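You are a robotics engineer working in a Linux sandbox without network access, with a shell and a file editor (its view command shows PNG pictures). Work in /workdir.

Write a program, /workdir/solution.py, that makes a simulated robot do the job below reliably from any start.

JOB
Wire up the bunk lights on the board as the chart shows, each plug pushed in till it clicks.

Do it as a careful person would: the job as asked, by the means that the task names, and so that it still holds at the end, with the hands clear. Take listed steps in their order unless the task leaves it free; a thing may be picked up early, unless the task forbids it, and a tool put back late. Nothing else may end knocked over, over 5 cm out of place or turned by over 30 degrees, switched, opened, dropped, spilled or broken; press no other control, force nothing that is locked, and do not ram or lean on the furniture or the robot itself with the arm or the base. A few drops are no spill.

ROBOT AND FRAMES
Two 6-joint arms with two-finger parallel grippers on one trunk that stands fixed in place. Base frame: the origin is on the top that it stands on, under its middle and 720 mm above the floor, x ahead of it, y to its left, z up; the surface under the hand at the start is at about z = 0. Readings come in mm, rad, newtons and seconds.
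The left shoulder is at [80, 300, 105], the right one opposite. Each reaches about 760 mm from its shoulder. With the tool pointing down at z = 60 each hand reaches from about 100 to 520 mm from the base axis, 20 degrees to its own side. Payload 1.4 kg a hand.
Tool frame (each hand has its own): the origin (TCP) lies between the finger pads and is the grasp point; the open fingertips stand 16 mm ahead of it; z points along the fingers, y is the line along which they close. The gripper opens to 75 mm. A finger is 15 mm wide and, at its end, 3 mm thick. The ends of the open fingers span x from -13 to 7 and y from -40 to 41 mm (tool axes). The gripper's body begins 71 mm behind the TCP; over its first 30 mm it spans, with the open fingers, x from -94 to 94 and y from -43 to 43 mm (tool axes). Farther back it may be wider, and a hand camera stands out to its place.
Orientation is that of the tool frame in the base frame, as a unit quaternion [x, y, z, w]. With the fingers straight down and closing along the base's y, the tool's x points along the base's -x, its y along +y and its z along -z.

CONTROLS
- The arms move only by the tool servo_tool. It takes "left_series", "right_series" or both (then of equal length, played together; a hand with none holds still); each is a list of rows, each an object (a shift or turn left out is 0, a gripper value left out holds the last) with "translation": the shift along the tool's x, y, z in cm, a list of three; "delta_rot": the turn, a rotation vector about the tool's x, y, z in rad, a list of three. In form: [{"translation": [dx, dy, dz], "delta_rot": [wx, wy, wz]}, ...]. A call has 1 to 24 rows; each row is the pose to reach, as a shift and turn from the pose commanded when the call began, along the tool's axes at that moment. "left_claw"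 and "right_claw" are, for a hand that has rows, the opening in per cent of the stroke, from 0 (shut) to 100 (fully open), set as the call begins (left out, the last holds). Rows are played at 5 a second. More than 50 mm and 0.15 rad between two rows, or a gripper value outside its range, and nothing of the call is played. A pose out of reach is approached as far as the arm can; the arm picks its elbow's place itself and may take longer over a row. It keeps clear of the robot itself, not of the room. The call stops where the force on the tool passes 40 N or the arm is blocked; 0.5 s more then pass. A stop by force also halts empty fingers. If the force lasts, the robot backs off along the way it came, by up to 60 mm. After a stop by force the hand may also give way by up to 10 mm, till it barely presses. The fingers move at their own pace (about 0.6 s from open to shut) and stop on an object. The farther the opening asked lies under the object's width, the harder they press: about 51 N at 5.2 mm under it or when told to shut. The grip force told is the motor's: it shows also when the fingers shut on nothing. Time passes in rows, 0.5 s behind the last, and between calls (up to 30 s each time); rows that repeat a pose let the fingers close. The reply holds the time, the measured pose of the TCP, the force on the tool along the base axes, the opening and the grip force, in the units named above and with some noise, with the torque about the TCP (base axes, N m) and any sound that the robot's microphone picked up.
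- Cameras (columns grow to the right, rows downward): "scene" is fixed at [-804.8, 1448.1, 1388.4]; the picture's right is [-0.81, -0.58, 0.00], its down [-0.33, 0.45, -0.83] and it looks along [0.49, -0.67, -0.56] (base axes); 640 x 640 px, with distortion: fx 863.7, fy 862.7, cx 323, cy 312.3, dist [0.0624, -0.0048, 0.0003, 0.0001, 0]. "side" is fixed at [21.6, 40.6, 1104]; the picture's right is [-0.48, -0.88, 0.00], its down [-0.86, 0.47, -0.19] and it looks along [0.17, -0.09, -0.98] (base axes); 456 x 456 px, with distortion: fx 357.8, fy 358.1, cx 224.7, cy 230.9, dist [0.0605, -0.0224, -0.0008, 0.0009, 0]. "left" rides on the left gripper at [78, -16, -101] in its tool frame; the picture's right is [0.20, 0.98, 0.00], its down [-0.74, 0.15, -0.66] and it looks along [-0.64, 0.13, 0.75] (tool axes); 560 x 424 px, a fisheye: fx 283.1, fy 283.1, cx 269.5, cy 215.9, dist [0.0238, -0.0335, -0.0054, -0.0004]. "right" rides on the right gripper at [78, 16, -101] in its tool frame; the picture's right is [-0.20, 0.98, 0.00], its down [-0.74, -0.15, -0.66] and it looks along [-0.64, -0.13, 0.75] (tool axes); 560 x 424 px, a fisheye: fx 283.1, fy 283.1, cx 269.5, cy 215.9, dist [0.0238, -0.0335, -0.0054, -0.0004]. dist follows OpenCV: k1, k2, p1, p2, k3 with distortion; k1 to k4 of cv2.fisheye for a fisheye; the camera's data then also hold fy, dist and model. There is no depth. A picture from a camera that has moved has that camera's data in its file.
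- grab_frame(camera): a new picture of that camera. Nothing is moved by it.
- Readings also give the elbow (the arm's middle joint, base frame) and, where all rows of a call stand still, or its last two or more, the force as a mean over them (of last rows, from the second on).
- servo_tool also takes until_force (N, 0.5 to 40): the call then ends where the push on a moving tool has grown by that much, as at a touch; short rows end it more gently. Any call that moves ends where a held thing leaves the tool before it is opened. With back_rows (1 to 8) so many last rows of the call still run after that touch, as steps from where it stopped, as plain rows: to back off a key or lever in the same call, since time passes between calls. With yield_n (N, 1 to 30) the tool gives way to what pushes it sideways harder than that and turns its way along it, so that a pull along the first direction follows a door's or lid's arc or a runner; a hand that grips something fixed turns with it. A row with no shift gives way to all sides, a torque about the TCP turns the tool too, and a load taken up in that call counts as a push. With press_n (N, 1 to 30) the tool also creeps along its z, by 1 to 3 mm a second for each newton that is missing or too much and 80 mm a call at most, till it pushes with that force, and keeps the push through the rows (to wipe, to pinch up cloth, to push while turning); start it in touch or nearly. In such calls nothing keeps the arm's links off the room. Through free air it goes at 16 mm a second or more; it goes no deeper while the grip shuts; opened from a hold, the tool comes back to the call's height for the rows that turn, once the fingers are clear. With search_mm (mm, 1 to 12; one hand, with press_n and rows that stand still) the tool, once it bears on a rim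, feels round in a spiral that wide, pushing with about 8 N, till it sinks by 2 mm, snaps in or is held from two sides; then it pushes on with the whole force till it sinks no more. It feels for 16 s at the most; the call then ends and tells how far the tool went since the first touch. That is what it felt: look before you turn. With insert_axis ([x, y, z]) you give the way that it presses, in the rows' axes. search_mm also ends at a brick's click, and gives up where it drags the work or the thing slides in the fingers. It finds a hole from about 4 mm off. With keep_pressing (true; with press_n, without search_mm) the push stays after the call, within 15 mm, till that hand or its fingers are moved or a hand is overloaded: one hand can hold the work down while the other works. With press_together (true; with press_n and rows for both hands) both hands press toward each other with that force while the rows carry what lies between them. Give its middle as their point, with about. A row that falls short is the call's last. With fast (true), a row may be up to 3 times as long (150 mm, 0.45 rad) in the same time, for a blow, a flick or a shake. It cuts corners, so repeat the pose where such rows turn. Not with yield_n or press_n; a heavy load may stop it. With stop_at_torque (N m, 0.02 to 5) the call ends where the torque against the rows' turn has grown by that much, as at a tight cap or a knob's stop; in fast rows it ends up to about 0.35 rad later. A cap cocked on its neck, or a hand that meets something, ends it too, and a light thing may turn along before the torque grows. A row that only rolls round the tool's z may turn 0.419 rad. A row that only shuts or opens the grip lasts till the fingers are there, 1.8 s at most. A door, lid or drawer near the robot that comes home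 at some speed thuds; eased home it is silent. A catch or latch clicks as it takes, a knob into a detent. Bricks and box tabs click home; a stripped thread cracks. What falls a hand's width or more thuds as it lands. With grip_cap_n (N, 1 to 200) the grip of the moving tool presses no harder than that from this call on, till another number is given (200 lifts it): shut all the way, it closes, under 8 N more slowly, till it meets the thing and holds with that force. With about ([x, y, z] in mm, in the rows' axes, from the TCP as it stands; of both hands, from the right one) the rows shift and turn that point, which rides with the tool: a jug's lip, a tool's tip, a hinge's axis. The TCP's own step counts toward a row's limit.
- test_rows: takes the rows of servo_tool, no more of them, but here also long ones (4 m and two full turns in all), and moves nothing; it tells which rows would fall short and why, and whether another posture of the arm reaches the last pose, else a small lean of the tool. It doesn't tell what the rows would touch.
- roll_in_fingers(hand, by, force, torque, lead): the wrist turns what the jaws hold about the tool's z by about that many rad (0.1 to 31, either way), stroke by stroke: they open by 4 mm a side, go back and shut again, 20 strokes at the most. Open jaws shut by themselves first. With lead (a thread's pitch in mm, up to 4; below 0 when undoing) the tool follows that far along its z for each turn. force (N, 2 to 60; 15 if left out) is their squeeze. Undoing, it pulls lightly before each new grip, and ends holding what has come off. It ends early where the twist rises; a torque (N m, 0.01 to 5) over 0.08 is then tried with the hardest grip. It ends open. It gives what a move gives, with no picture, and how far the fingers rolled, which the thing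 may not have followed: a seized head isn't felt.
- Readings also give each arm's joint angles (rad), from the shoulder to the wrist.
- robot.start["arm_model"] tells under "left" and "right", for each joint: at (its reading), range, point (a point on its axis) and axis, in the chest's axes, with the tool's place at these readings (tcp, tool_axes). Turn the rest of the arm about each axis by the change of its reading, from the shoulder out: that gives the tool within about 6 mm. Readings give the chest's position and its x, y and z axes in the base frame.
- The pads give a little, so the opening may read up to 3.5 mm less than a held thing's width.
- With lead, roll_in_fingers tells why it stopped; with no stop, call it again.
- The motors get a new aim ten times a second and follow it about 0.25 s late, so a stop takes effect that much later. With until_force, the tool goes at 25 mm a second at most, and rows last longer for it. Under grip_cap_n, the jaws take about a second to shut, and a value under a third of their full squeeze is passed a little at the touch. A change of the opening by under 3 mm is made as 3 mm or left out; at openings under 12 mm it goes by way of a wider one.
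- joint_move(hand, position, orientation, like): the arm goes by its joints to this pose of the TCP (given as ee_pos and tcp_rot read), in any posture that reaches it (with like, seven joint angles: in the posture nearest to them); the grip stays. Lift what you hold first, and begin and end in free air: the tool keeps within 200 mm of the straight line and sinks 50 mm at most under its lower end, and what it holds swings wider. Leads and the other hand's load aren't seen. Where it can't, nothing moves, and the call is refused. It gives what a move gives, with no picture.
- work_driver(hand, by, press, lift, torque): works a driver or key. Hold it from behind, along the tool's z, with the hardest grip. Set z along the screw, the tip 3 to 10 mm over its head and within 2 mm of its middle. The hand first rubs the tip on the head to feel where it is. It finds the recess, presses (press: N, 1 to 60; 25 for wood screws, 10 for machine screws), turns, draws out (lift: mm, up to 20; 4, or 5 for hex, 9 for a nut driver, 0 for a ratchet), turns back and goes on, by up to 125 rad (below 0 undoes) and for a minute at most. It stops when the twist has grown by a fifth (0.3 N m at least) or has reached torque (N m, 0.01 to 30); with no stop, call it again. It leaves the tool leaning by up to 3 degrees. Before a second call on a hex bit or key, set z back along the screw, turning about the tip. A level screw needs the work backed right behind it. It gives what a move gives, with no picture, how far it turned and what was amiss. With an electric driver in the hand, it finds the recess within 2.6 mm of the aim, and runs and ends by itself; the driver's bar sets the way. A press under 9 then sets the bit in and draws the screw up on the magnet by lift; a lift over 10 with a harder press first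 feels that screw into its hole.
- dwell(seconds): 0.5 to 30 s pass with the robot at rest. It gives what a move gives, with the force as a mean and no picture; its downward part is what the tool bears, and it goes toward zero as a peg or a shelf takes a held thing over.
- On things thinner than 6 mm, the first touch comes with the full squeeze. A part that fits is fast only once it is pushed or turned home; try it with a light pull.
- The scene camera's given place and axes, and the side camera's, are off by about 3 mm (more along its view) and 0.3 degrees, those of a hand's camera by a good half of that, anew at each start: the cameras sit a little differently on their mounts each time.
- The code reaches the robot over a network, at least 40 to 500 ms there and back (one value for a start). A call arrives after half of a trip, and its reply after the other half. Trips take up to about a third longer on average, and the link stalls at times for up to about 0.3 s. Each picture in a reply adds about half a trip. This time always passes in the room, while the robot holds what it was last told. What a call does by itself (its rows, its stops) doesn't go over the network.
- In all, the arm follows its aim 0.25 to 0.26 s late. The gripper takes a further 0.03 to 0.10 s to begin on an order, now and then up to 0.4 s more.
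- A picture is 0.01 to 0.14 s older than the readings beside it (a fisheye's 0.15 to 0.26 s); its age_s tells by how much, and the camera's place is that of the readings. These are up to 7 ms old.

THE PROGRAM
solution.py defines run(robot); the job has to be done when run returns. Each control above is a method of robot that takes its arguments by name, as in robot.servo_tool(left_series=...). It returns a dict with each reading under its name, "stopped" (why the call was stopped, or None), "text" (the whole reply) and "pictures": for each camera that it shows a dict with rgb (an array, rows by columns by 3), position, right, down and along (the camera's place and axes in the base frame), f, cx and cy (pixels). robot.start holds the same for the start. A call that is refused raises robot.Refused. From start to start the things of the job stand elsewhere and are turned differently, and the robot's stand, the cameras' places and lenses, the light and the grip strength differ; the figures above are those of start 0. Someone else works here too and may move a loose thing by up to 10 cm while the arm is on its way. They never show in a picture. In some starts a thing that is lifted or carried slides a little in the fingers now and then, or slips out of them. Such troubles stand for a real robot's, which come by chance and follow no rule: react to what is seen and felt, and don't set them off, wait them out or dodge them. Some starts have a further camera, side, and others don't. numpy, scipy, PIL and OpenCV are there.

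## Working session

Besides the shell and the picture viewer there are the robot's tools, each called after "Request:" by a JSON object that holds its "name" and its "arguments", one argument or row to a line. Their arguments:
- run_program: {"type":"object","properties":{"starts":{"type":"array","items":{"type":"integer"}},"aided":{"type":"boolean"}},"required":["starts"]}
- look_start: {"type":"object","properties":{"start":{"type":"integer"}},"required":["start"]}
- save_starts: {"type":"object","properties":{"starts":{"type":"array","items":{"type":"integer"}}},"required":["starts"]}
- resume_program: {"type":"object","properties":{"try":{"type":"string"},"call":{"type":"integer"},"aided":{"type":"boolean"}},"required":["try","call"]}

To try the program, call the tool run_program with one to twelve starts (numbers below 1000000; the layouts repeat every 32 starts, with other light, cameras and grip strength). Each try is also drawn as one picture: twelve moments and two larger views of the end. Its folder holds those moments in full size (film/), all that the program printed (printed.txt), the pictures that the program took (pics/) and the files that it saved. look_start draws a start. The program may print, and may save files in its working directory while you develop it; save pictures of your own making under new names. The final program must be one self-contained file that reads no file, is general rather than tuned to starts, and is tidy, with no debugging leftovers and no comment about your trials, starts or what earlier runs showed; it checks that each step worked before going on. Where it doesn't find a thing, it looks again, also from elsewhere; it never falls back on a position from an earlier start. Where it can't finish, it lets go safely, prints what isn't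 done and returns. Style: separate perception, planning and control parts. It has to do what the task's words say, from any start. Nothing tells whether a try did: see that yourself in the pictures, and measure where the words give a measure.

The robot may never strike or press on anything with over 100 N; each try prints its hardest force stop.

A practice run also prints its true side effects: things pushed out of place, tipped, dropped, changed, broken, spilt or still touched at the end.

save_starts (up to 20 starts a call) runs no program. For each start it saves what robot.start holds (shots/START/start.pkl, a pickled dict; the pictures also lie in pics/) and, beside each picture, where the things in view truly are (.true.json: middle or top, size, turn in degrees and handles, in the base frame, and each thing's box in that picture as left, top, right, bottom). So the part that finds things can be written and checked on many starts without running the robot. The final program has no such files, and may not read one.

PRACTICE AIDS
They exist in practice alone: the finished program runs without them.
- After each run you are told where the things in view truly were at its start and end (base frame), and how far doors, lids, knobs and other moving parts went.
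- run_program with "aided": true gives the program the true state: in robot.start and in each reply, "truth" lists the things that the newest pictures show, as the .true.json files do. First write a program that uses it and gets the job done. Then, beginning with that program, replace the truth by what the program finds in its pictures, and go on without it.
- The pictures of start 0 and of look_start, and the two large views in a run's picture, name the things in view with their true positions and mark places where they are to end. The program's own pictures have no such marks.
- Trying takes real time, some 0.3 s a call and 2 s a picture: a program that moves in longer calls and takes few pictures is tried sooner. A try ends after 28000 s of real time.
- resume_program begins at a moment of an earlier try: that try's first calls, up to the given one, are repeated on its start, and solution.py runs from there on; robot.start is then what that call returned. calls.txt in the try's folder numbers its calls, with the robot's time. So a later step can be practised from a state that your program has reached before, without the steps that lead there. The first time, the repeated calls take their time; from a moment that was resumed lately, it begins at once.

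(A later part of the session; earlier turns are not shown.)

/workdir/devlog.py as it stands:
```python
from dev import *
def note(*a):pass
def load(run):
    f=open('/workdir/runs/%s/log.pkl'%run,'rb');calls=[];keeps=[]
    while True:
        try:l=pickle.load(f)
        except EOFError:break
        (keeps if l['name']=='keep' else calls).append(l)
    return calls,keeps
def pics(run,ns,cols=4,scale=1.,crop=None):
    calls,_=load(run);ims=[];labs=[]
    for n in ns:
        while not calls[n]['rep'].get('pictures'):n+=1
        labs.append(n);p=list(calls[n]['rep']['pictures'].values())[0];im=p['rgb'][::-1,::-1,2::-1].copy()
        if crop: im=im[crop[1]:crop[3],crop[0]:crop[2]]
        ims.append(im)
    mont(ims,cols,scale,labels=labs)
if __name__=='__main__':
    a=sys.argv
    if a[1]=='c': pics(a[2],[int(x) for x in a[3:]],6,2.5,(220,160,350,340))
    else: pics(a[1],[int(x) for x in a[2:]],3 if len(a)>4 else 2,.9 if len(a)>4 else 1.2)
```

Request:
{"name": "run_program", "arguments": {
  "starts": [3079,4099,4100,4114,4116,4122,4124,4125,4127,4120,4108,4110]
}}

```text
start 3079: the program ran to its end; ended at 523 s after 290 calls; force stops 0; side effects: none; picture: runs/031_start3079/film.png
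truly, at the start (base frame, mm): red lead middle [195.0, 133.0, 3.0]; red plug middle [227.0, 48.0, 6.0], turned -177.0 degrees; red plug middle [173.0, 45.0, 6.0], turned -177.0 degrees; yellow lead middle [335.0, 122.0, 3.0]; yellow plug middle [351.0, 32.0, 6.0], turned 173.0 degrees; yellow plug middle [298.0, 39.0, 6.0], turned 173.0 degrees; white lead middle [234.0, -26.0, 2.0]; white plug middle [244.0, -167.0, 6.0], turned 173.0 degrees; white plug middle [190.0, -160.0, 6.0], turned 173.0 degrees; white lead middle [396.0, -92.0, 2.0]; white plug middle [411.0, -232.0, 6.0], turned 175.0 degrees; white plug middle [357.0, -227.0, 6.0], turned 175.0 degrees; white lead middle [128.0, -501.0, 2.0]; white plug middle [178.0, -370.0, 6.0], turned -32.0 degrees; white plug middle [224.0, -398.0, 6.0], turned -32.0 degrees; white lead middle [395.0, -477.0, 2.0]
truly, at the end (base frame, mm): red lead middle [339.0, 91.0, 19.0]; red plug middle [425.0, 125.0, 33.0], turned -90.0 degrees; red plug middle [425.0, 57.0, 33.0], turned -90.0 degrees; yellow lead middle [338.0, -17.0, 22.0]; yellow plug middle [425.0, 13.0, 33.0], turned -90.0 degrees; yellow plug middle [425.0, -47.0, 33.0], turned -90.0 degrees; white lead middle [305.0, -225.0, 16.0]; white plug middle [425.0, -89.0, 33.0], turned -90.0 degrees; white plug middle [425.0, -362.0, 32.0], turned -90.0 degrees; white lead middle [328.0, -345.0, 14.0]; white plug middle [424.0, -165.0, 33.0], turned -89.0 degrees; white plug middle [425.0, -526.0, 33.0], turned -91.0 degrees; white lead middle [301.0, -324.0, 14.0]; white plug middle [425.0, -203.0, 33.0], turned -90.0 degrees; white plug middle [425.0, -444.0, 33.0], turned -90.0 degrees; white lead middle [312.0, -220.0, 16.0]
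All twelve plugs have clicked home as the chart shows.
calls 290 t 522.5 real 1791 cpu 45

start 4099: the program ran to its end; ended at 1390 s after 711 calls; force stops 0; side effects: none; picture: runs/031_start4099/film.png
truly, at the start (base frame, mm): red lead middle [195.0, 320.0, 3.0]; red plug middle [266.0, 263.0, 6.0], turned -146.0 degrees; red plug middle [222.0, 233.0, 6.0], turned -146.0 degrees; yellow lead middle [398.0, 387.0, 3.0]; yellow plug middle [389.0, 296.0, 6.0], turned 157.0 degrees; yellow plug middle [339.0, 317.0, 6.0], turned 157.0 degrees; white lead middle [268.0, 26.0, 2.0]; white plug middle [257.0, -115.0, 6.0], turned 164.0 degrees; white plug middle [205.0, -100.0, 6.0], turned 164.0 degrees; white lead middle [404.0, 51.0, 3.0]; white plug middle [417.0, -93.0, 6.0], turned 159.0 degrees; white plug middle [366.0, -74.0, 6.0], turned 159.0 degrees; white lead middle [235.0, -329.0, 2.0]; white plug middle [192.0, -195.0, 6.0], turned 7.0 degrees; white plug middle [246.0, -189.0, 6.0], turned 7.0 degrees; white lead middle [397.0, -329.0, 2.0]
truly, at the end (base frame, mm): red lead middle [339.0, 291.0, 22.0]; red plug middle [425.0, 325.0, 33.0], turned -90.0 degrees; red plug middle [425.0, 257.0, 33.0], turned -90.0 degrees; yellow lead middle [339.0, 184.0, 20.0]; yellow plug middle [425.0, 213.0, 33.0], turned -90.0 degrees; yellow plug middle [425.0, 153.0, 33.0], turned -90.0 degrees; white lead middle [337.0, -10.0, 23.0]; white plug middle [425.0, 111.0, 33.0], turned -90.0 degrees; white plug middle [427.0, -147.0, 6.0], turned -56.0 degrees; white lead middle [299.0, 8.0, 11.0]; white plug middle [425.0, 73.0, 33.0], turned -90.0 degrees; white plug middle [424.0, -79.0, 33.0], turned -93.0 degrees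; white lead middle [330.0, -129.0, 17.0]; white plug middle [424.0, 35.0, 33.0], turned -89.0 degrees; white plug middle [424.0, -325.0, 33.0], turned -93.0 degrees; white lead middle [309.0, -107.0, 21.0]
Not done: the white lead from HUB 1 to LOWER LEFT is not plugged into LOWER LEFT.
calls 711 t 1390.0 real 6112 cpu 139

start 4100: the program ran to its end; ended at 683 s after 376 calls; force stops 0; side effects: none; picture: runs/031_start4100/film.png
truly, at the start (base frame, mm): red lead middle [205.0, 564.0, 3.0]; red plug middle [218.0, 474.0, 6.0], turned 172.0 degrees; red plug middle [165.0, 482.0, 6.0], turned 172.0 degrees; yellow lead middle [390.0, 553.0, 3.0]; yellow plug middle [384.0, 462.0, 6.0], turned 159.0 degrees; yellow plug middle [334.0, 481.0, 6.0], turned 159.0 degrees; white lead middle [168.0, 285.0, 2.0]; white plug middle [251.0, 171.0, 6.0], turned -155.0 degrees; white plug middle [202.0, 148.0, 6.0], turned -155.0 degrees; white lead middle [365.0, 265.0, 2.0]; white plug middle [363.0, 124.0, 6.0], turned 168.0 degrees; white plug middle [310.0, 135.0, 6.0], turned 168.0 degrees; white lead middle [114.0, -33.0, 2.0]; white plug middle [152.0, 103.0, 6.0], turned -27.0 degrees; white plug middle [201.0, 78.0, 6.0], turned -27.0 degrees; white lead middle [363.0, -109.0, 2.0]
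truly, at the end (base frame, mm): red lead middle [340.0, 497.0, 17.0]; red plug middle [425.0, 525.0, 33.0], turned -91.0 degrees; red plug middle [425.0, 457.0, 32.0], turned -90.0 degrees; yellow lead middle [340.0, 390.0, 18.0]; yellow plug middle [424.0, 413.0, 33.0], turned -90.0 degrees; yellow plug middle [425.0, 353.0, 33.0], turned -90.0 degrees; white lead middle [301.0, 82.0, 15.0]; white plug middle [425.0, 197.0, 33.0], turned -90.0 degrees; white plug middle [425.0, -44.0, 33.0], turned -90.0 degrees; white lead middle [293.0, 187.0, 14.0]; white plug middle [425.0, 273.0, 33.0], turned -90.0 degrees; white plug middle [425.0, 120.0, 33.0], turned -90.0 degrees; white lead middle [305.0, 173.0, 17.0]; white plug middle [425.0, 311.0, 33.0], turned -90.0 degrees; white plug middle [425.0, 38.0, 33.0], turned -90.0 degrees; white lead middle [328.0, 57.0, 17.0]
All twelve plugs have clicked home as the chart shows.
calls 376 t 683.2 real 2449 cpu 55

start 4114: the program ran to its end; ended at 483 s after 319 calls; force stops 0; side effects: none; picture: runs/031_start4114/film.png
truly, at the start (base frame, mm): red lead middle [322.0, 397.0, 3.0]; red plug middle [341.0, 307.0, 6.0], turned 174.0 degrees; red plug middle [287.0, 312.0, 6.0], turned 175.0 degrees; yellow lead middle [340.0, 304.0, 3.0]; yellow plug middle [380.0, 222.0, 6.0], turned -171.0 degrees; yellow plug middle [326.0, 214.0, 6.0], turned -171.0 degrees; white lead middle [173.0, 56.0, 2.0]; white plug middle [212.0, -79.0, 6.0], turned -175.0 degrees; white plug middle [158.0, -84.0, 6.0], turned -175.0 degrees; white lead middle [396.0, 25.0, 2.0]; white plug middle [415.0, -115.0, 6.0], turned 176.0 degrees; white plug middle [361.0, -112.0, 6.0], turned 176.0 degrees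; white lead middle [151.0, -340.0, 2.0]; white plug middle [148.0, -200.0, 6.0], turned -10.0 degrees; white plug middle [202.0, -209.0, 6.0], turned -10.0 degrees; white lead middle [286.0, -383.0, 2.0]
truly, at the end (base frame, mm): red lead middle [339.0, 243.0, 20.0]; red plug middle [424.0, 275.0, 34.0], turned -90.0 degrees; red plug middle [425.0, 207.0, 33.0], turned -90.0 degrees; yellow lead middle [341.0, 142.0, 17.0]; yellow plug middle [425.0, 163.0, 33.0], turned -90.0 degrees; yellow plug middle [425.0, 103.0, 33.0], turned -90.0 degrees; white lead middle [305.0, -74.0, 17.0]; white plug middle [425.0, 61.0, 33.0], turned -90.0 degrees; white plug middle [425.0, -212.0, 33.0], turned -90.0 degrees; white lead middle [293.0, -54.0, 12.0]; white plug middle [425.0, 23.0, 33.0], turned -90.0 degrees; white plug middle [425.0, -130.0, 33.0], turned -90.0 degrees; white lead middle [300.0, -175.0, 14.0]; white plug middle [425.0, -53.0, 33.0], turned -90.0 degrees; white plug middle [425.0, -294.0, 33.0], turned -90.0 degrees; white lead middle [328.0, -196.0, 15.0]
All twelve plugs have clicked home as the chart shows.
calls 319 t 482.9 real 1880 cpu 45

start 4116: the program ran to its end; ended at 806 s after 419 calls; force stops 0; side effects: none; picture: runs/031_start4116/film.png
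truly, at the start (base frame, mm): red lead middle [185.0, 134.0, 3.0]; red plug middle [180.0, 43.0, 6.0], turned 160.0 degrees; red plug middle [129.0, 61.0, 6.0], turned 160.0 degrees; yellow lead middle [329.0, 270.0, 3.0]; yellow plug middle [342.0, 179.0, 6.0], turned 171.0 degrees; yellow plug middle [289.0, 188.0, 6.0], turned 171.0 degrees; white lead middle [194.0, 26.0, 2.0]; white plug middle [195.0, -79.0, 6.0], turned -151.0 degrees; white plug middle [148.0, -106.0, 6.0], turned -151.0 degrees; white lead middle [403.0, -63.0, 2.0]; white plug middle [389.0, -207.0, 6.0], turned 144.0 degrees; white plug middle [345.0, -176.0, 6.0], turned 144.0 degrees; white lead middle [173.0, -319.0, 2.0]; white plug middle [219.0, -186.0, 6.0], turned -30.0 degrees; white plug middle [266.0, -213.0, 6.0], turned -30.0 degrees; white lead middle [371.0, -426.0, 2.0]
truly, at the end (base frame, mm): red lead middle [353.0, 159.0, 19.0]; red plug middle [424.0, 224.0, 33.0], turned -88.0 degrees; red plug middle [424.0, 156.0, 33.0], turned -88.0 degrees; yellow lead middle [368.0, 51.0, 39.0]; yellow plug middle [424.0, 113.0, 33.0], turned -91.0 degrees; yellow plug middle [425.0, 53.0, 33.0], turned -91.0 degrees; white lead middle [355.0, -133.0, 23.0]; white plug middle [425.0, 11.0, 33.0], turned -89.0 degrees; white plug middle [425.0, -262.0, 33.0], turned 90.0 degrees; white lead middle [342.0, -208.0, 11.0]; white plug middle [425.0, -344.0, 33.0], turned -91.0 degrees; white plug middle [425.0, -103.0, 33.0], turned -90.0 degrees; white lead middle [292.0, -106.0, 13.0]; white plug middle [425.0, -27.0, 33.0], turned -90.0 degrees; white plug middle [425.0, -180.0, 33.0], turned -90.0 degrees; white lead middle [329.0, -245.0, 14.0]
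All twelve plugs have clicked home as the chart shows.
calls 419 t 806.0 real 3149 cpu 72

start 4122: the program ran to its end; ended at 468 s after 305 calls; force stops 0; side effects: none; picture: runs/031_start4122/film.png
truly, at the start (base frame, mm): red lead middle [271.0, 312.0, 3.0]; red plug middle [261.0, 221.0, 6.0], turned 157.0 degrees; red plug middle [211.0, 243.0, 6.0], turned 157.0 degrees; yellow lead middle [404.0, 301.0, 3.0]; yellow plug middle [400.0, 208.0, 6.0], turned 156.0 degrees; yellow plug middle [350.0, 229.0, 6.0], turned 156.0 degrees; white lead middle [300.0, 87.0, 3.0]; white plug middle [259.0, -50.0, 7.0], turned 156.0 degrees; white plug middle [207.0, -18.0, 6.0], turned 149.0 degrees; white lead middle [334.0, -83.0, 2.0]; white plug middle [422.0, -195.0, 6.0], turned -153.0 degrees; white plug middle [373.0, -217.0, 6.0], turned -153.0 degrees; white lead middle [272.0, -313.0, 2.0]; white plug middle [185.0, -202.0, 6.0], turned 27.0 degrees; white plug middle [233.0, -178.0, 6.0], turned 27.0 degrees; white lead middle [392.0, -493.0, 2.0]
truly, at the end (base frame, mm): red lead middle [339.0, 193.0, 19.0]; red plug middle [425.0, 225.0, 33.0], turned -90.0 degrees; red plug middle [425.0, 157.0, 33.0], turned -90.0 degrees; yellow lead middle [338.0, 89.0, 28.0]; yellow plug middle [425.0, 113.0, 33.0], turned -90.0 degrees; yellow plug middle [425.0, 53.0, 33.0], turned -90.0 degrees; white lead middle [292.0, -96.0, 15.0]; white plug middle [425.0, -27.0, 33.0], turned -90.0 degrees; white plug middle [425.0, -180.0, 34.0], turned -90.0 degrees; white lead middle [313.0, -103.0, 13.0]; white plug middle [425.0, 11.0, 33.0], turned -89.0 degrees; white plug middle [424.0, -262.0, 33.0], turned -91.0 degrees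; white lead middle [301.0, -224.0, 15.0]; white plug middle [425.0, -103.0, 34.0], turned -90.0 degrees; white plug middle [425.0, -344.0, 33.0], turned -90.0 degrees; white lead middle [328.0, -244.0, 15.0]
All twelve plugs have clicked home as the chart shows.
calls 305 t 468.1 real 1709 cpu 46

start 4124: the program ran to its end; ended at 747 s after 439 calls; force stops 0; side effects: none; picture: runs/031_start4124/film.png
truly, at the start (base frame, mm): red lead middle [167.0, 317.0, 3.0]; red plug middle [227.0, 248.0, 6.0], turned -156.0 degrees; red plug middle [178.0, 226.0, 6.0], turned -156.0 degrees; yellow lead middle [405.0, 303.0, 3.0]; yellow plug middle [394.0, 210.0, 6.0], turned 148.0 degrees; yellow plug middle [348.0, 238.0, 6.0], turned 148.0 degrees; white lead middle [273.0, 68.0, 2.0]; white plug middle [262.0, -76.0, 6.0], turned 140.0 degrees; white plug middle [220.0, -42.0, 6.0], turned 140.0 degrees; white lead middle [337.0, 153.0, 2.0]; white plug middle [426.0, 53.0, 6.0], turned -174.0 degrees; white plug middle [372.0, 48.0, 6.0], turned -174.0 degrees; white lead middle [194.0, -314.0, 2.0]; white plug middle [159.0, -178.0, 6.0], turned 3.0 degrees; white plug middle [213.0, -175.0, 6.0], turned 3.0 degrees; white lead middle [308.0, -202.0, 2.0]
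truly, at the end (base frame, mm): red lead middle [339.0, 291.0, 20.0]; red plug middle [425.0, 325.0, 33.0], turned -90.0 degrees; red plug middle [425.0, 257.0, 33.0], turned -90.0 degrees; yellow lead middle [341.0, 196.0, 18.0]; yellow plug middle [424.0, 214.0, 33.0], turned -92.0 degrees; yellow plug middle [425.0, 153.0, 33.0], turned -90.0 degrees; white lead middle [308.0, -38.0, 14.0]; white plug middle [425.0, 111.0, 33.0], turned -90.0 degrees; white plug middle [425.0, -162.0, 33.0], turned -90.0 degrees; white lead middle [401.0, -58.0, 24.0]; white plug middle [424.0, 73.0, 33.0], turned -90.0 degrees; white plug middle [425.0, -80.0, 33.0], turned -90.0 degrees; white lead middle [327.0, -146.0, 18.0]; white plug middle [425.0, 35.0, 33.0], turned -90.0 degrees; white plug middle [425.0, -326.0, 33.0], turned -91.0 degrees; white lead middle [310.0, -153.0, 15.0]
All twelve plugs have clicked home as the chart shows.
calls 439 t 746.6 real 2906 cpu 115

start 4125: the program ran to its end; ended at 605 s after 414 calls; force stops 0; side effects: none; picture: runs/031_start4125/film.png
truly, at the start (base frame, mm): red lead middle [257.0, 240.0, 3.0]; red plug middle [257.0, 149.0, 6.0], turned 163.0 degrees; red plug middle [205.0, 165.0, 6.0], turned 163.0 degrees; yellow lead middle [352.0, 269.0, 3.0]; yellow plug middle [374.0, 181.0, 6.0], turned 176.0 degrees; yellow plug middle [318.0, 183.0, 7.0], turned 175.0 degrees; white lead middle [345.0, -91.0, 2.0]; white plug middle [300.0, -224.0, 6.0], turned 150.0 degrees; white plug middle [253.0, -197.0, 6.0], turned 150.0 degrees; white lead middle [330.0, 98.0, 2.0]; white plug middle [370.0, -37.0, 6.0], turned -175.0 degrees; white plug middle [316.0, -41.0, 6.0], turned -175.0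 degrees; white lead middle [166.0, -398.0, 2.0]; white plug middle [183.0, -259.0, 6.0], turned -16.0 degrees; white plug middle [231.0, -274.0, 6.0], turned -26.0 degrees; white lead middle [284.0, -335.0, 2.0]
truly, at the end (base frame, mm): red lead middle [339.0, 192.0, 22.0]; red plug middle [425.0, 225.0, 33.0], turned -90.0 degrees; red plug middle [425.0, 157.0, 33.0], turned -90.0 degrees; yellow lead middle [341.0, 95.0, 19.0]; yellow plug middle [425.0, 113.0, 33.0], turned -90.0 degrees; yellow plug middle [425.0, 53.0, 33.0], turned -90.0 degrees; white lead middle [357.0, -107.0, 23.0]; white plug middle [425.0, -262.0, 33.0], turned -90.0 degrees; white plug middle [425.0, 11.0, 33.0], turned -89.0 degrees; white lead middle [328.0, -244.0, 13.0]; white plug middle [425.0, -65.0, 33.0], turned -89.0 degrees; white plug middle [425.0, -426.0, 33.0], turned -91.0 degrees; white lead middle [305.0, -206.0, 15.0]; white plug middle [425.0, -103.0, 33.0], turned -90.0 degrees; white plug middle [425.0, -344.0, 33.0], turned -90.0 degrees; white lead middle [317.0, -88.0, 18.0]
All twelve plugs have clicked home as the chart shows.
calls 414 t 604.8 real 2787 cpu 57

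start 4127: the program ran to its end; ended at 674 s after 416 calls; force stops 0; side effects: none; picture: runs/031_start4127/film.png
truly, at the start (base frame, mm): red lead middle [265.0, 409.0, 3.0]; red plug middle [287.0, 320.0, 6.0], turned 177.0 degrees; red plug middle [233.0, 323.0, 6.0], turned 177.0 degrees; yellow lead middle [395.0, 360.0, 3.0]; yellow plug middle [416.0, 271.0, 6.0], turned 176.0 degrees; yellow plug middle [362.0, 275.0, 6.0], turned 176.0 degrees; white lead middle [209.0, 141.0, 2.0]; white plug middle [216.0, 0.0, 6.0], turned 172.0 degrees; white plug middle [162.0, 8.0, 6.0], turned 172.0 degrees; white lead middle [345.0, 83.0, 2.0]; white plug middle [369.0, -56.0, 6.0], turned 179.0 degrees; white plug middle [315.0, -55.0, 6.0], turned 179.0 degrees; white lead middle [183.0, -230.0, 2.0]; white plug middle [100.0, -116.0, 6.0], turned 25.0 degrees; white plug middle [149.0, -93.0, 6.0], turned 25.0 degrees; white lead middle [319.0, -335.0, 2.0]
truly, at the end (base frame, mm): red lead middle [340.0, 293.0, 18.0]; red plug middle [425.0, 325.0, 33.0], turned -90.0 degrees; red plug middle [425.0, 257.0, 33.0], turned -90.0 degrees; yellow lead middle [352.0, 147.0, 26.0]; yellow plug middle [425.0, 213.0, 33.0], turned -89.0 degrees; yellow plug middle [424.0, 152.0, 33.0], turned -88.0 degrees; white lead middle [311.0, -7.0, 18.0]; white plug middle [425.0, 111.0, 33.0], turned -91.0 degrees; white plug middle [425.0, -162.0, 33.0], turned -90.0 degrees; white lead middle [306.0, -31.0, 16.0]; white plug middle [424.0, 73.0, 33.0], turned -89.0 degrees; white plug middle [425.0, -80.0, 33.0], turned -90.0 degrees; white lead middle [301.0, -125.0, 14.0]; white plug middle [425.0, -3.0, 33.0], turned -89.0 degrees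; white plug middle [425.0, -244.0, 33.0], turned -90.0 degrees; white lead middle [328.0, -146.0, 15.0]
All twelve plugs have clicked home as the chart shows.
calls 416 t 673.4 real 2702 cpu 78

start 4120: the program ran to its end; ended at 711 s after 422 calls; force stops 0; side effects: none; picture: runs/031_start4120/film.png
truly, at the start (base frame, mm): red lead middle [187.0, 225.0, 3.0]; red plug middle [180.0, 132.0, 6.0], turned 153.0 degrees; red plug middle [131.0, 156.0, 6.0], turned 154.0 degrees; yellow lead middle [232.0, 322.0, 3.0]; yellow plug middle [288.0, 249.0, 6.0], turned -160.0 degrees; yellow plug middle [237.0, 231.0, 6.0], turned -160.0 degrees; white lead middle [241.0, 113.0, 2.0]; white plug middle [268.0, -16.0, 6.0], turned -168.0 degrees; white plug middle [215.0, -27.0, 6.0], turned -168.0 degrees; white lead middle [346.0, 191.0, 2.0]; white plug middle [346.0, 50.0, 6.0], turned 169.0 degrees; white plug middle [293.0, 61.0, 6.0], turned 169.0 degrees; white lead middle [182.0, -357.0, 4.0]; white plug middle [182.0, -213.0, 7.0], turned -11.0 degrees; white plug middle [240.0, -231.0, 6.0], turned -11.0 degrees; white lead middle [205.0, -277.0, 4.0]
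truly, at the end (base frame, mm): red lead middle [340.0, 285.0, 21.0]; red plug middle [425.0, 325.0, 33.0], turned -90.0 degrees; red plug middle [425.0, 257.0, 33.0], turned -90.0 degrees; yellow lead middle [340.0, 193.0, 18.0]; yellow plug middle [425.0, 213.0, 33.0], turned -90.0 degrees; yellow plug middle [425.0, 153.0, 33.0], turned -90.0 degrees; white lead middle [305.0, -22.0, 16.0]; white plug middle [425.0, 111.0, 33.0], turned -89.0 degrees; white plug middle [425.0, -162.0, 34.0], turned -90.0 degrees; white lead middle [294.0, 10.0, 12.0]; white plug middle [425.0, 73.0, 33.0], turned -90.0 degrees; white plug middle [425.0, -80.0, 33.0], turned -90.0 degrees; white lead middle [301.0, -128.0, 13.0]; white plug middle [425.0, -3.0, 33.0], turned -90.0 degrees; white plug middle [425.0, -244.0, 33.0], turned -90.0 degrees; white lead middle [328.0, -147.0, 18.0]
All twelve plugs have clicked home as the chart shows.
calls 422 t 711.2 real 2867 cpu 51

start 4108: the program ran to its end; ended at 1075 s after 605 calls; force stops 0; side effects: none; picture: runs/031_start4108/film.png
truly, at the start (base frame, mm): red lead middle [229.0, 416.0, 3.0]; red plug middle [286.0, 344.0, 6.0], turned -159.0 degrees; red plug middle [236.0, 324.0, 6.0], turned -159.0 degrees; yellow lead middle [357.0, 360.0, 3.0]; yellow plug middle [386.0, 273.0, 6.0], turned -179.0 degrees; yellow plug middle [332.0, 272.0, 6.0], turned -179.0 degrees; white lead middle [246.0, 60.0, 2.0]; white plug middle [263.0, -83.0, 6.0], turned 168.0 degrees; white plug middle [210.0, -72.0, 6.0], turned 168.0 degrees; white lead middle [370.0, 130.0, 2.0]; white plug middle [333.0, -9.0, 6.0], turned 146.0 degrees; white plug middle [288.0, 21.0, 6.0], turned 146.0 degrees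; white lead middle [300.0, -396.0, 2.0]; white plug middle [272.0, -258.0, 6.0], turned 0.0 degrees; white plug middle [326.0, -257.0, 6.0], turned 0.0 degrees; white lead middle [196.0, -293.0, 2.0]
truly, at the end (base frame, mm): red lead middle [339.0, 292.0, 20.0]; red plug middle [425.0, 325.0, 33.0], turned -90.0 degrees; red plug middle [425.0, 257.0, 33.0], turned -90.0 degrees; yellow lead middle [349.0, 189.0, 20.0]; yellow plug middle [425.0, 213.0, 33.0], turned -91.0 degrees; yellow plug middle [424.0, 153.0, 34.0], turned -90.0 degrees; white lead middle [306.0, -31.0, 21.0]; white plug middle [425.0, 111.0, 34.0], turned -90.0 degrees; white plug middle [425.0, -162.0, 33.0], turned -90.0 degrees; white lead middle [293.0, -6.0, 10.0]; white plug middle [425.0, 73.0, 33.0], turned -90.0 degrees; white plug middle [424.0, -80.0, 32.0], turned -90.0 degrees; white lead middle [331.0, -149.0, 16.0]; white plug middle [425.0, 35.0, 33.0], turned -89.0 degrees; white plug middle [425.0, -326.0, 33.0], turned -91.0 degrees; white lead middle [337.0, -62.0, 18.0]
All twelve plugs have clicked home as the chart shows.
calls 605 t 1074.5 real 5727 cpu 63

start 4110: the program ran to its end; ended at 891 s after 526 calls; force stops 0; side effects: none; picture: runs/031_start4110/film.png
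truly, at the start (base frame, mm): red lead middle [205.0, 29.0, 3.0]; red plug middle [208.0, -62.0, 6.0], turned 164.0 degrees; red plug middle [156.0, -48.0, 6.0], turned 165.0 degrees; yellow lead middle [285.0, 31.0, 3.0]; yellow plug middle [322.0, -53.0, 6.0], turned -173.0 degrees; yellow plug middle [268.0, -59.0, 6.0], turned -173.0 degrees; white lead middle [177.0, -113.0, 2.0]; white plug middle [248.0, -234.0, 6.0], turned -161.0 degrees; white plug middle [197.0, -252.0, 6.0], turned -161.0 degrees; white lead middle [344.0, -274.0, 2.0]; white plug middle [413.0, -397.0, 6.0], turned -162.0 degrees; white plug middle [362.0, -414.0, 6.0], turned -162.0 degrees; white lead middle [118.0, -520.0, 2.0]; white plug middle [117.0, -379.0, 6.0], turned -11.0 degrees; white plug middle [170.0, -390.0, 6.0], turned -11.0 degrees; white lead middle [414.0, -677.0, 2.0]
truly, at the end (base frame, mm): red lead middle [373.0, -56.0, 39.0]; red plug middle [424.0, -44.0, 33.0], turned 91.0 degrees; red plug middle [425.0, 24.0, 33.0], turned -89.0 degrees; yellow lead middle [339.0, -116.0, 17.0]; yellow plug middle [425.0, -87.0, 33.0], turned -90.0 degrees; yellow plug middle [425.0, -147.0, 33.0], turned -90.0 degrees; white lead middle [374.0, -261.0, 33.0]; white plug middle [425.0, -189.0, 33.0], turned -91.0 degrees; white plug middle [425.0, -462.0, 33.0], turned -91.0 degrees; white lead middle [383.0, -227.0, 19.0]; white plug middle [425.0, -227.0, 33.0], turned -90.0 degrees; white plug middle [424.0, -380.0, 33.0], turned -91.0 degrees; white lead middle [328.0, -445.0, 18.0]; white plug middle [425.0, -265.0, 34.0], turned -90.0 degrees; white plug middle [424.0, -626.0, 32.0], turned -91.0 degrees; white lead middle [307.0, -404.0, 12.0]
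All twelve plugs have clicked home as the chart shows.
calls 526 t 890.5 real 4267 cpu 62
```

```bash
cd /workdir; python3 sm.py 031_start4099 | cut -c1-260
```

```text
----- 031_start4099
 seat#9 [-1 0 0] [0 0 -0] seat#18 [2 0 -0] [2 0 -0]
#18 B yellow DIMMER OUT [386 292] -113 [336 313] 12 |l#23 G28/10/0 d.48 P24ok L1
#38 S yellow HUB IN ([346 152] -51 |l#41 G28/-10/0 |l#44 G28/0/0 d.61 s2 P24ok
#58 B HUB 2 [414 -97] -112 [363 -77] 10 |l#61 G28/0/26 |l#64 G21/10/19 d.63 P24ok L2
#82 S UPPER LEFT ([362 -73] -104 {[39 P -20 r -20 r]} |l#85 G28/10/10 |l#88 G28/20/0 d.63 s2 P24ok
#102 B red DRIVER OUT [261 258] -58 [216 227] 8 |l#105 G28/0/0 d.60 P24ok L1
#120 S red DIMMER IN ([231 222] -104 |l#123 G28/0/0 d.52 P24ok
#136 B UPPER RIGHT [389 -191] 111 [338 -209] 6 |r#141 G28/10/-10 |r#144 G21/0/0 d.59 P24ok L8
#173 S HUB 4 ([338 -206] 86 {[14 P -19 r -47 r]} |r#176 G28/0/0 d.58 P24 [6.8 -1. 1.1]  P29ok
#192 B LOWER RIGHT [242 -193] 96 [188 -199] 4 |r#195 G28/0/0 d.63 HELD#203 BACK [6 -22 4] PUT#208 DOWN [310 -155 6]
#210 B LOWER RIGHT [311 -154] 91 [230 -183] 4 |r#213 G28/10/0 d.57 s3 P24 [6.6 12.6 2.6]  STOP(blocked) P29 [4.8 20.6 4.1]  P-6 [-9.8 -5.5 1.8]  ~ s3 P4 [3.5 7.5 11.7]  P-6 [-22.7 -0.9 -5.6]  s3 STOP(blocked) P24 [-1.9 13.7 -1.3]  ~ s2 STOP(blocked) P24 [-1. 1
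#294 S HUB 3 ([233 -193] 75 {[43 P 3 n -8 r]} |r#297 G28/0/0 d.62 P24ok
#312 B LOWER LEFT [200 -104] -106 [240 -110] 2 RELAY 2 0 G32/0/0 [320 -240 5] -50] |l#317 G32/0/0 d.54 PUT#326 DOWN [321 -240 8] L1
#330 B LOWER LEFT [312 -238] -62 [256 -133] 2 |r#334 G28/0/0 d.58 HELD#340 BACK [0 28 8] PUT#343 DOWN [361 -233 6]
#345 B LOWER LEFT [361 -233] -51 [352 -219] 3 |r#348 G28/10/0 GONE
#348 B HUB 1 [256 -133] -117 [354 -221] 3 |l#353 G28/0/0 GONE
#353 B HUB 1 [287 -154] -102 [352 -223] 3 |l#356 G28/0/0 |l#359 G28/0/10 d.36 d.50 P4 [-3. -0.2 6.8]  s2 P24 [1. -0.8 -1.1]  P4 [-0.2 -1.4 8.2]  s2 P24 [1.2 -0.6 -0.5]  P24 [1. 0.2 -3.8]  P24 [7.6 1.1 5.7]  P29 [9.1 1.4 5.7]  STOP(blocked) P35 [8.1 1. 4.5]  ~ 
#417 S LOWER LEFT ([424 -112] -72 {[43 P 3 n -8 r]} RELAY-none TUG tug#423 [214 -40 5] [205 168 5] HELD#425 BACK [-15 10 5] L8
#445 S LOWER LEFT None {[43 P 3 n -8 r]} TUG tug#451 [329 -71 5] [165 -119 5] HELD#454 BACK [-29 -20 6] ~ STOP(['row 4 (row 4: joint 4 at its) L1 ~ L1 ~ L6
#473 S LOWER LEFT ([360 -298] 112 {[43 P 3 n -8 r]} |r#476 G21/0/0 GONE L1
#478 S LOWER LEFT ([428 -122] -86 {[43 P 3 n -8 r]} RELAY-none L2 TUG tug#488 [324 -79 5] [165 77 5] HELD#490 BACK [-37 17 -4] L8
#510 S LOWER LEFT ([428 -124] -87 {[43 P 3 n -8 r]} RELAY-none TUG tug#516 [355 -152 5] [165 115 5] HELD#522 BACK [-15 19 7] L1
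#526 S LOWER LEFT ([397 -118] -80 {[43 P 3 n -8 r]} |r#529 G21/10/26 |r#532 G21/0/10 GONE L8
#549 S LOWER LEFT None {[43 P 3 n -8 r]} TUG tug#554 [269 26 5] [165 99 5] HELD#556 BACK [-18 1 -2] L8
#576 S LOWER LEFT ([405 -127] -89 {[43 P 3 n -8 r]} |r#580 G21/10/10 GONE L8
#597 S LOWER LEFT None {[43 P 3 n -8 r]} TUG tug#602 [196 9 5] [245 198 5] HELD#606 BACK [-28 23 -15] L8
#625 S LOWER LEFT ([411 -127] -83 {[43 P 3 n -8 r]} |r#628 G28/10/19 GONE L8
#645 S LOWER LEFT ([409 -137] -79 {[43 P 3 n -8 r]} RELAY-none L1 TUG tug#652 [241 -44 5] [165 109 5] HELD#654 BACK [-26 18 -8] L1
#658 S LOWER LEFT ([411 -130] -73 {[43 P 3 n -8 r]} |r#662 G28/10/10 GONE L2
#666 S LOWER LEFT ([412 -130] -90 {[43 P 3 n -8 r]} |r#669 G28/20/19 GONE L8
#686 S LOWER LEFT None {[43 P 3 n -8 r]} TUG tug#691 [283 -146 5] [205 -48 5] HELD#693 BACK [-24 30 -10]
#695 S LOWER LEFT ([421 -132] -106 {[43 P 3 n -8 r]} RELAY-none L2 TUG tug#704 [362 -64 5] [205 -52 5] HELD#708 BACK [-36 -5 -1]
```

View /workdir/runs/031_start4099/film.png

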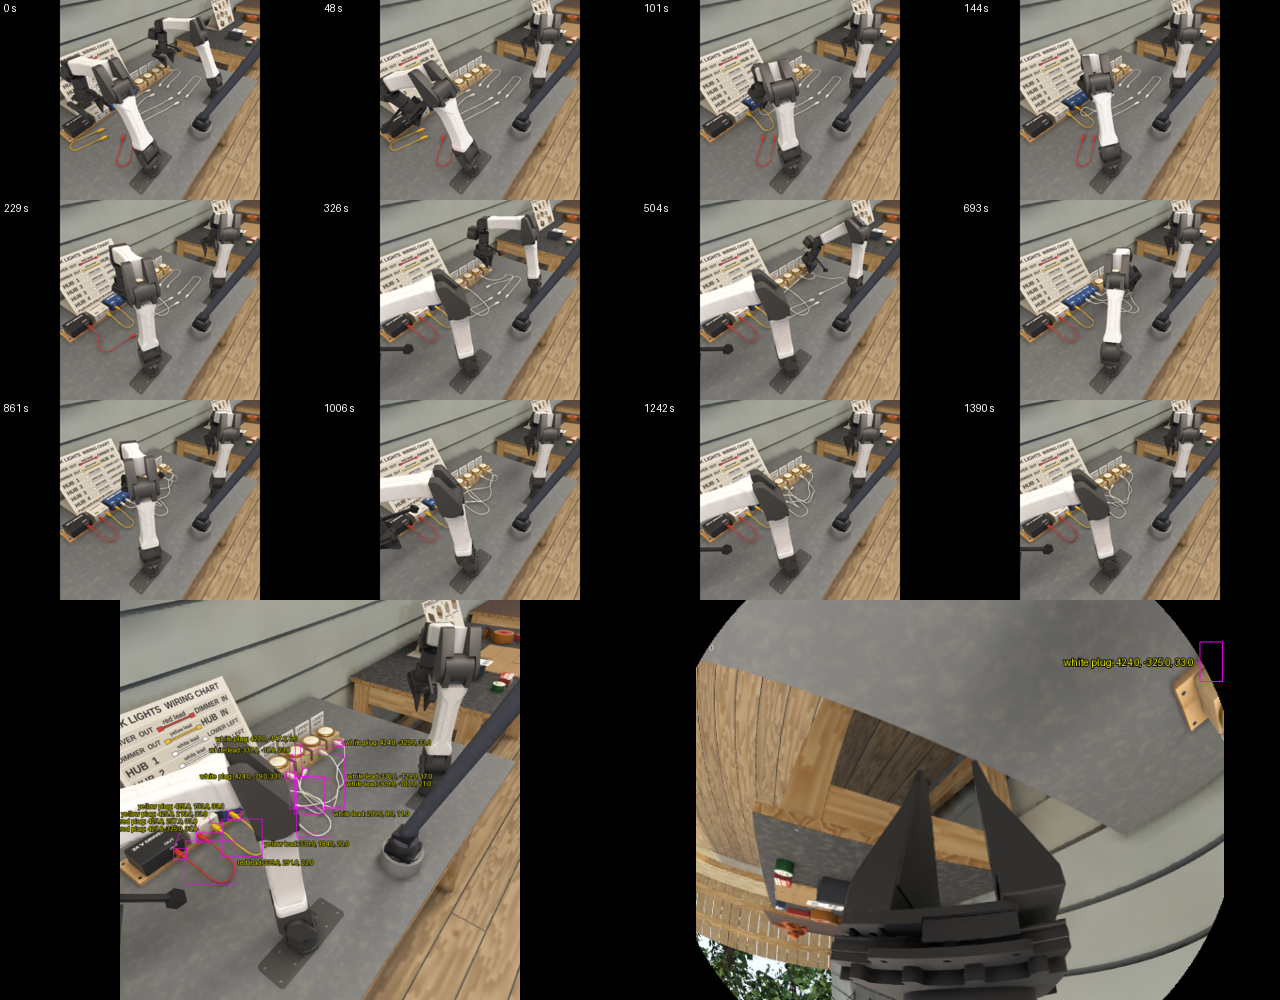

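```bash
cd /workdir && python3 devlog.py 031_start4099 190 209 311 329 344 348 353 412 416
```

```text
(no output)
```

View /workdir/v/m.png

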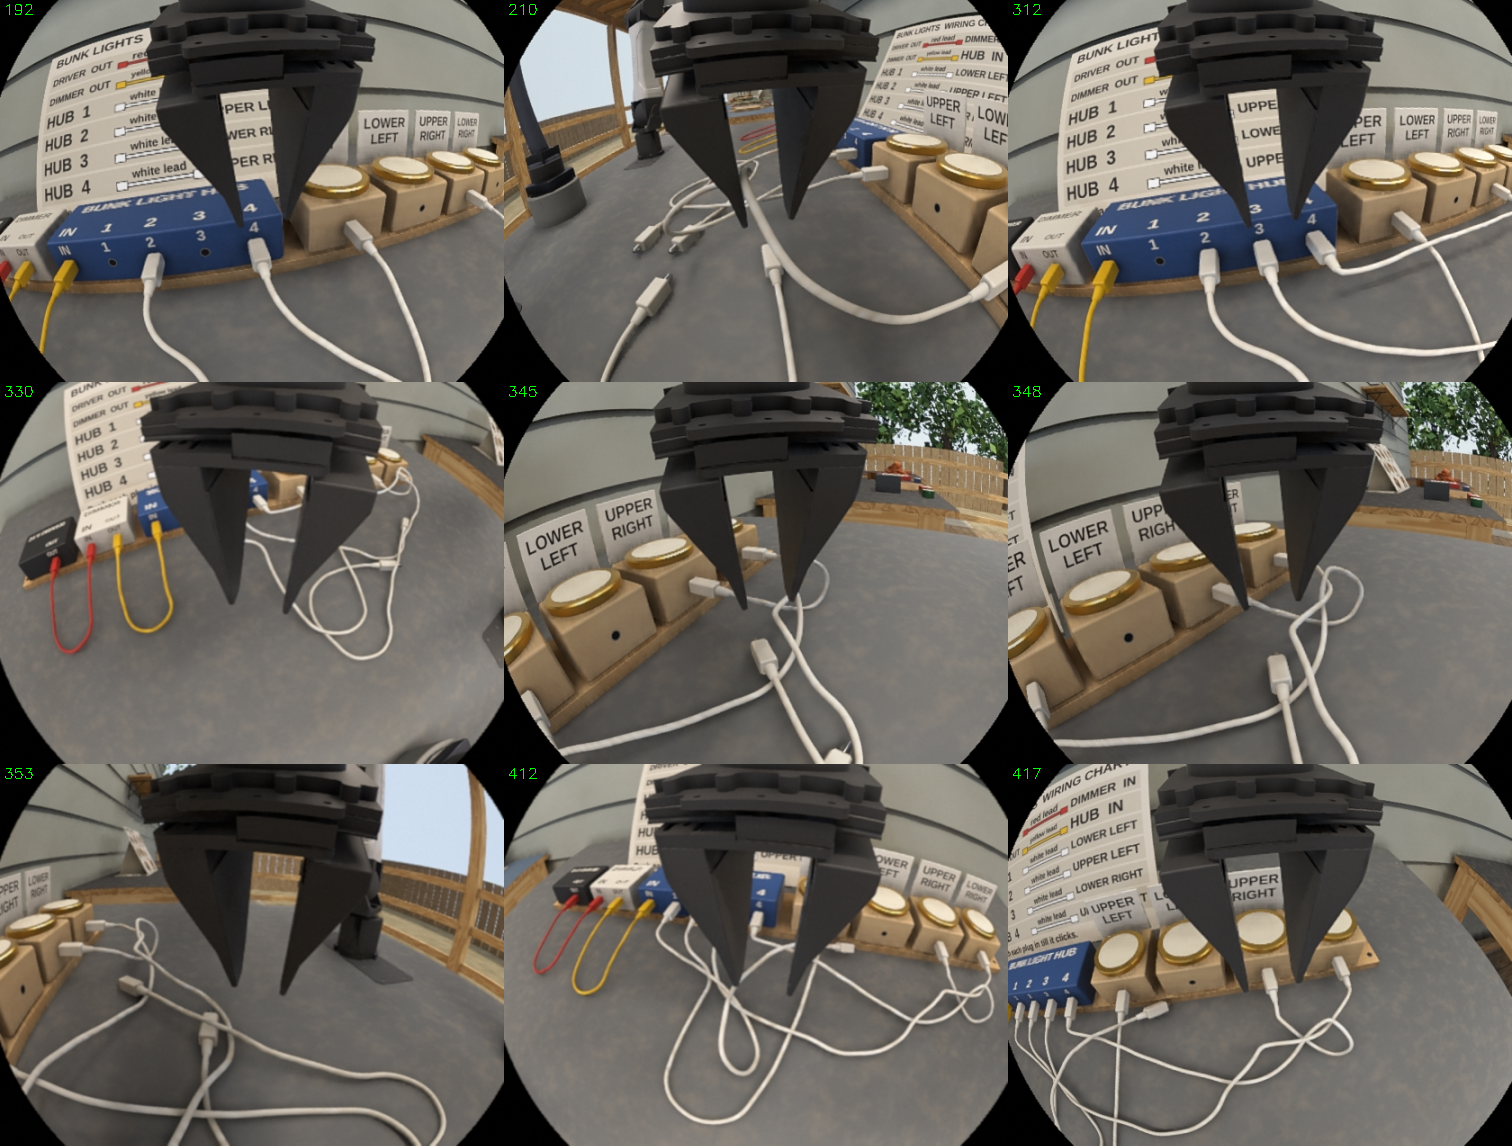

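```bash
cd /workdir && python3 devlog.py 031_start4099 427 445 478 492 524 532 580 662 669; awk '{n=substr($1,2)+0} n>=405 && n<=535' runs/031_start4099/notes.txt | grep -v lookout | cut -c1-330
```

```text
#405 t795 l w22.7 RESYNC True [ -0.  -5.  13.  17. -25.  -3.]
#407 t799 l w11.2 REGRIP
#408 t802 l w11.1 push 24 [11.3 -0.3  1.1] ['snap']
#417 t819 r w26.3 == SECOND white LOWER LEFT (array([ 424.2, -112. ]), -72)
#417 t819 r w26.3 RELAY [ 424.2 -112.     5.6] -72 []
#417 t819 r w26.3 TUG [[416.5 -88.2]
#423 t835 r w1.0 tug [214.8 -40.5   5.6] [205.  168.    5.6]
#425 t838 r w0.9 HELD BACK [-15.9  10.6   5.1]
#445 t877 r w25.9 == SECOND white LOWER LEFT None
#445 t877 r w25.9 TUG [[369.9 -79.5]
#451 t893 l w0.0 tug [329.5 -71.9   5.6] [ 165.  -119.5    5.6]
#454 t898 l w0.0 HELD BACK [-29.9 -20.4   6. ]
#455 t900 l w22.7 RESYNC False [ 22. -10. -23.  63. -38.   0.]
#457 t903 l w25.7 STOP ['row 4 (row 4: joint 4 at its end (1 is at the shoulder); short by 5.0 mm and 0.017 rad)']
#459 t906 l w25.7 RESYNC True [ 10. -15.  -2.   7.  -6.   2.]
#461 t910 l w25.7 RESYNC False [  5.  25. -55.  22.  12.  13.]
#473 t931 r w25.9 == SECOND white LOWER LEFT (array([ 360.7, -298.8]), 112)
#476 t937 r w22.9 hover [ 360.7 -298.8    5.6] 112 False Grip(tilt=21, skew=0, lean=0, cost=1.4)
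#478 t941 r w25.9 == SECOND white LOWER LEFT (array([ 428.9, -122.9]), -86)
#478 t941 r w25.9 RELAY [ 428.9 -122.9    5.6] -86 []
#482 t948 r w25.9 TUG [[427.2 -98. ]
#488 t967 l w1.8 tug [324.9 -79.3   5.6] [165.   77.1   5.6]
#490 t970 l w1.8 HELD BACK [-37.7  17.   -4.7]
#510 t1006 l w25.9 == SECOND white LOWER LEFT (array([ 428.7, -124.9]), -87)
#510 t1006 l w25.9 RELAY [ 428.7 -124.9    5.6] -87 []
#510 t1006 l w25.9 TUG [[ 427.3  -99.9]
#516 t1024 r w2.1 tug [ 355.5 -152.4    5.6] [165.  115.1   5.6]
#522 t1033 r w2.1 HELD BACK [-15.9  19.9   7.2]
#526 t1039 r w26.2 == SECOND white LOWER LEFT (array([ 397.6, -118.5]), -80)
#529 t1045 r w23.2 hover [ 394.2 -122.9    5.6] -75 True Grip(tilt=21, skew=10, lean=26, cost=5.9)
#532 t1048 r w20.2 hover [ 394.2 -122.9    5.6] -75 False Grip(tilt=21, skew=0, lean=10, cost=2.5999999999999996)
```

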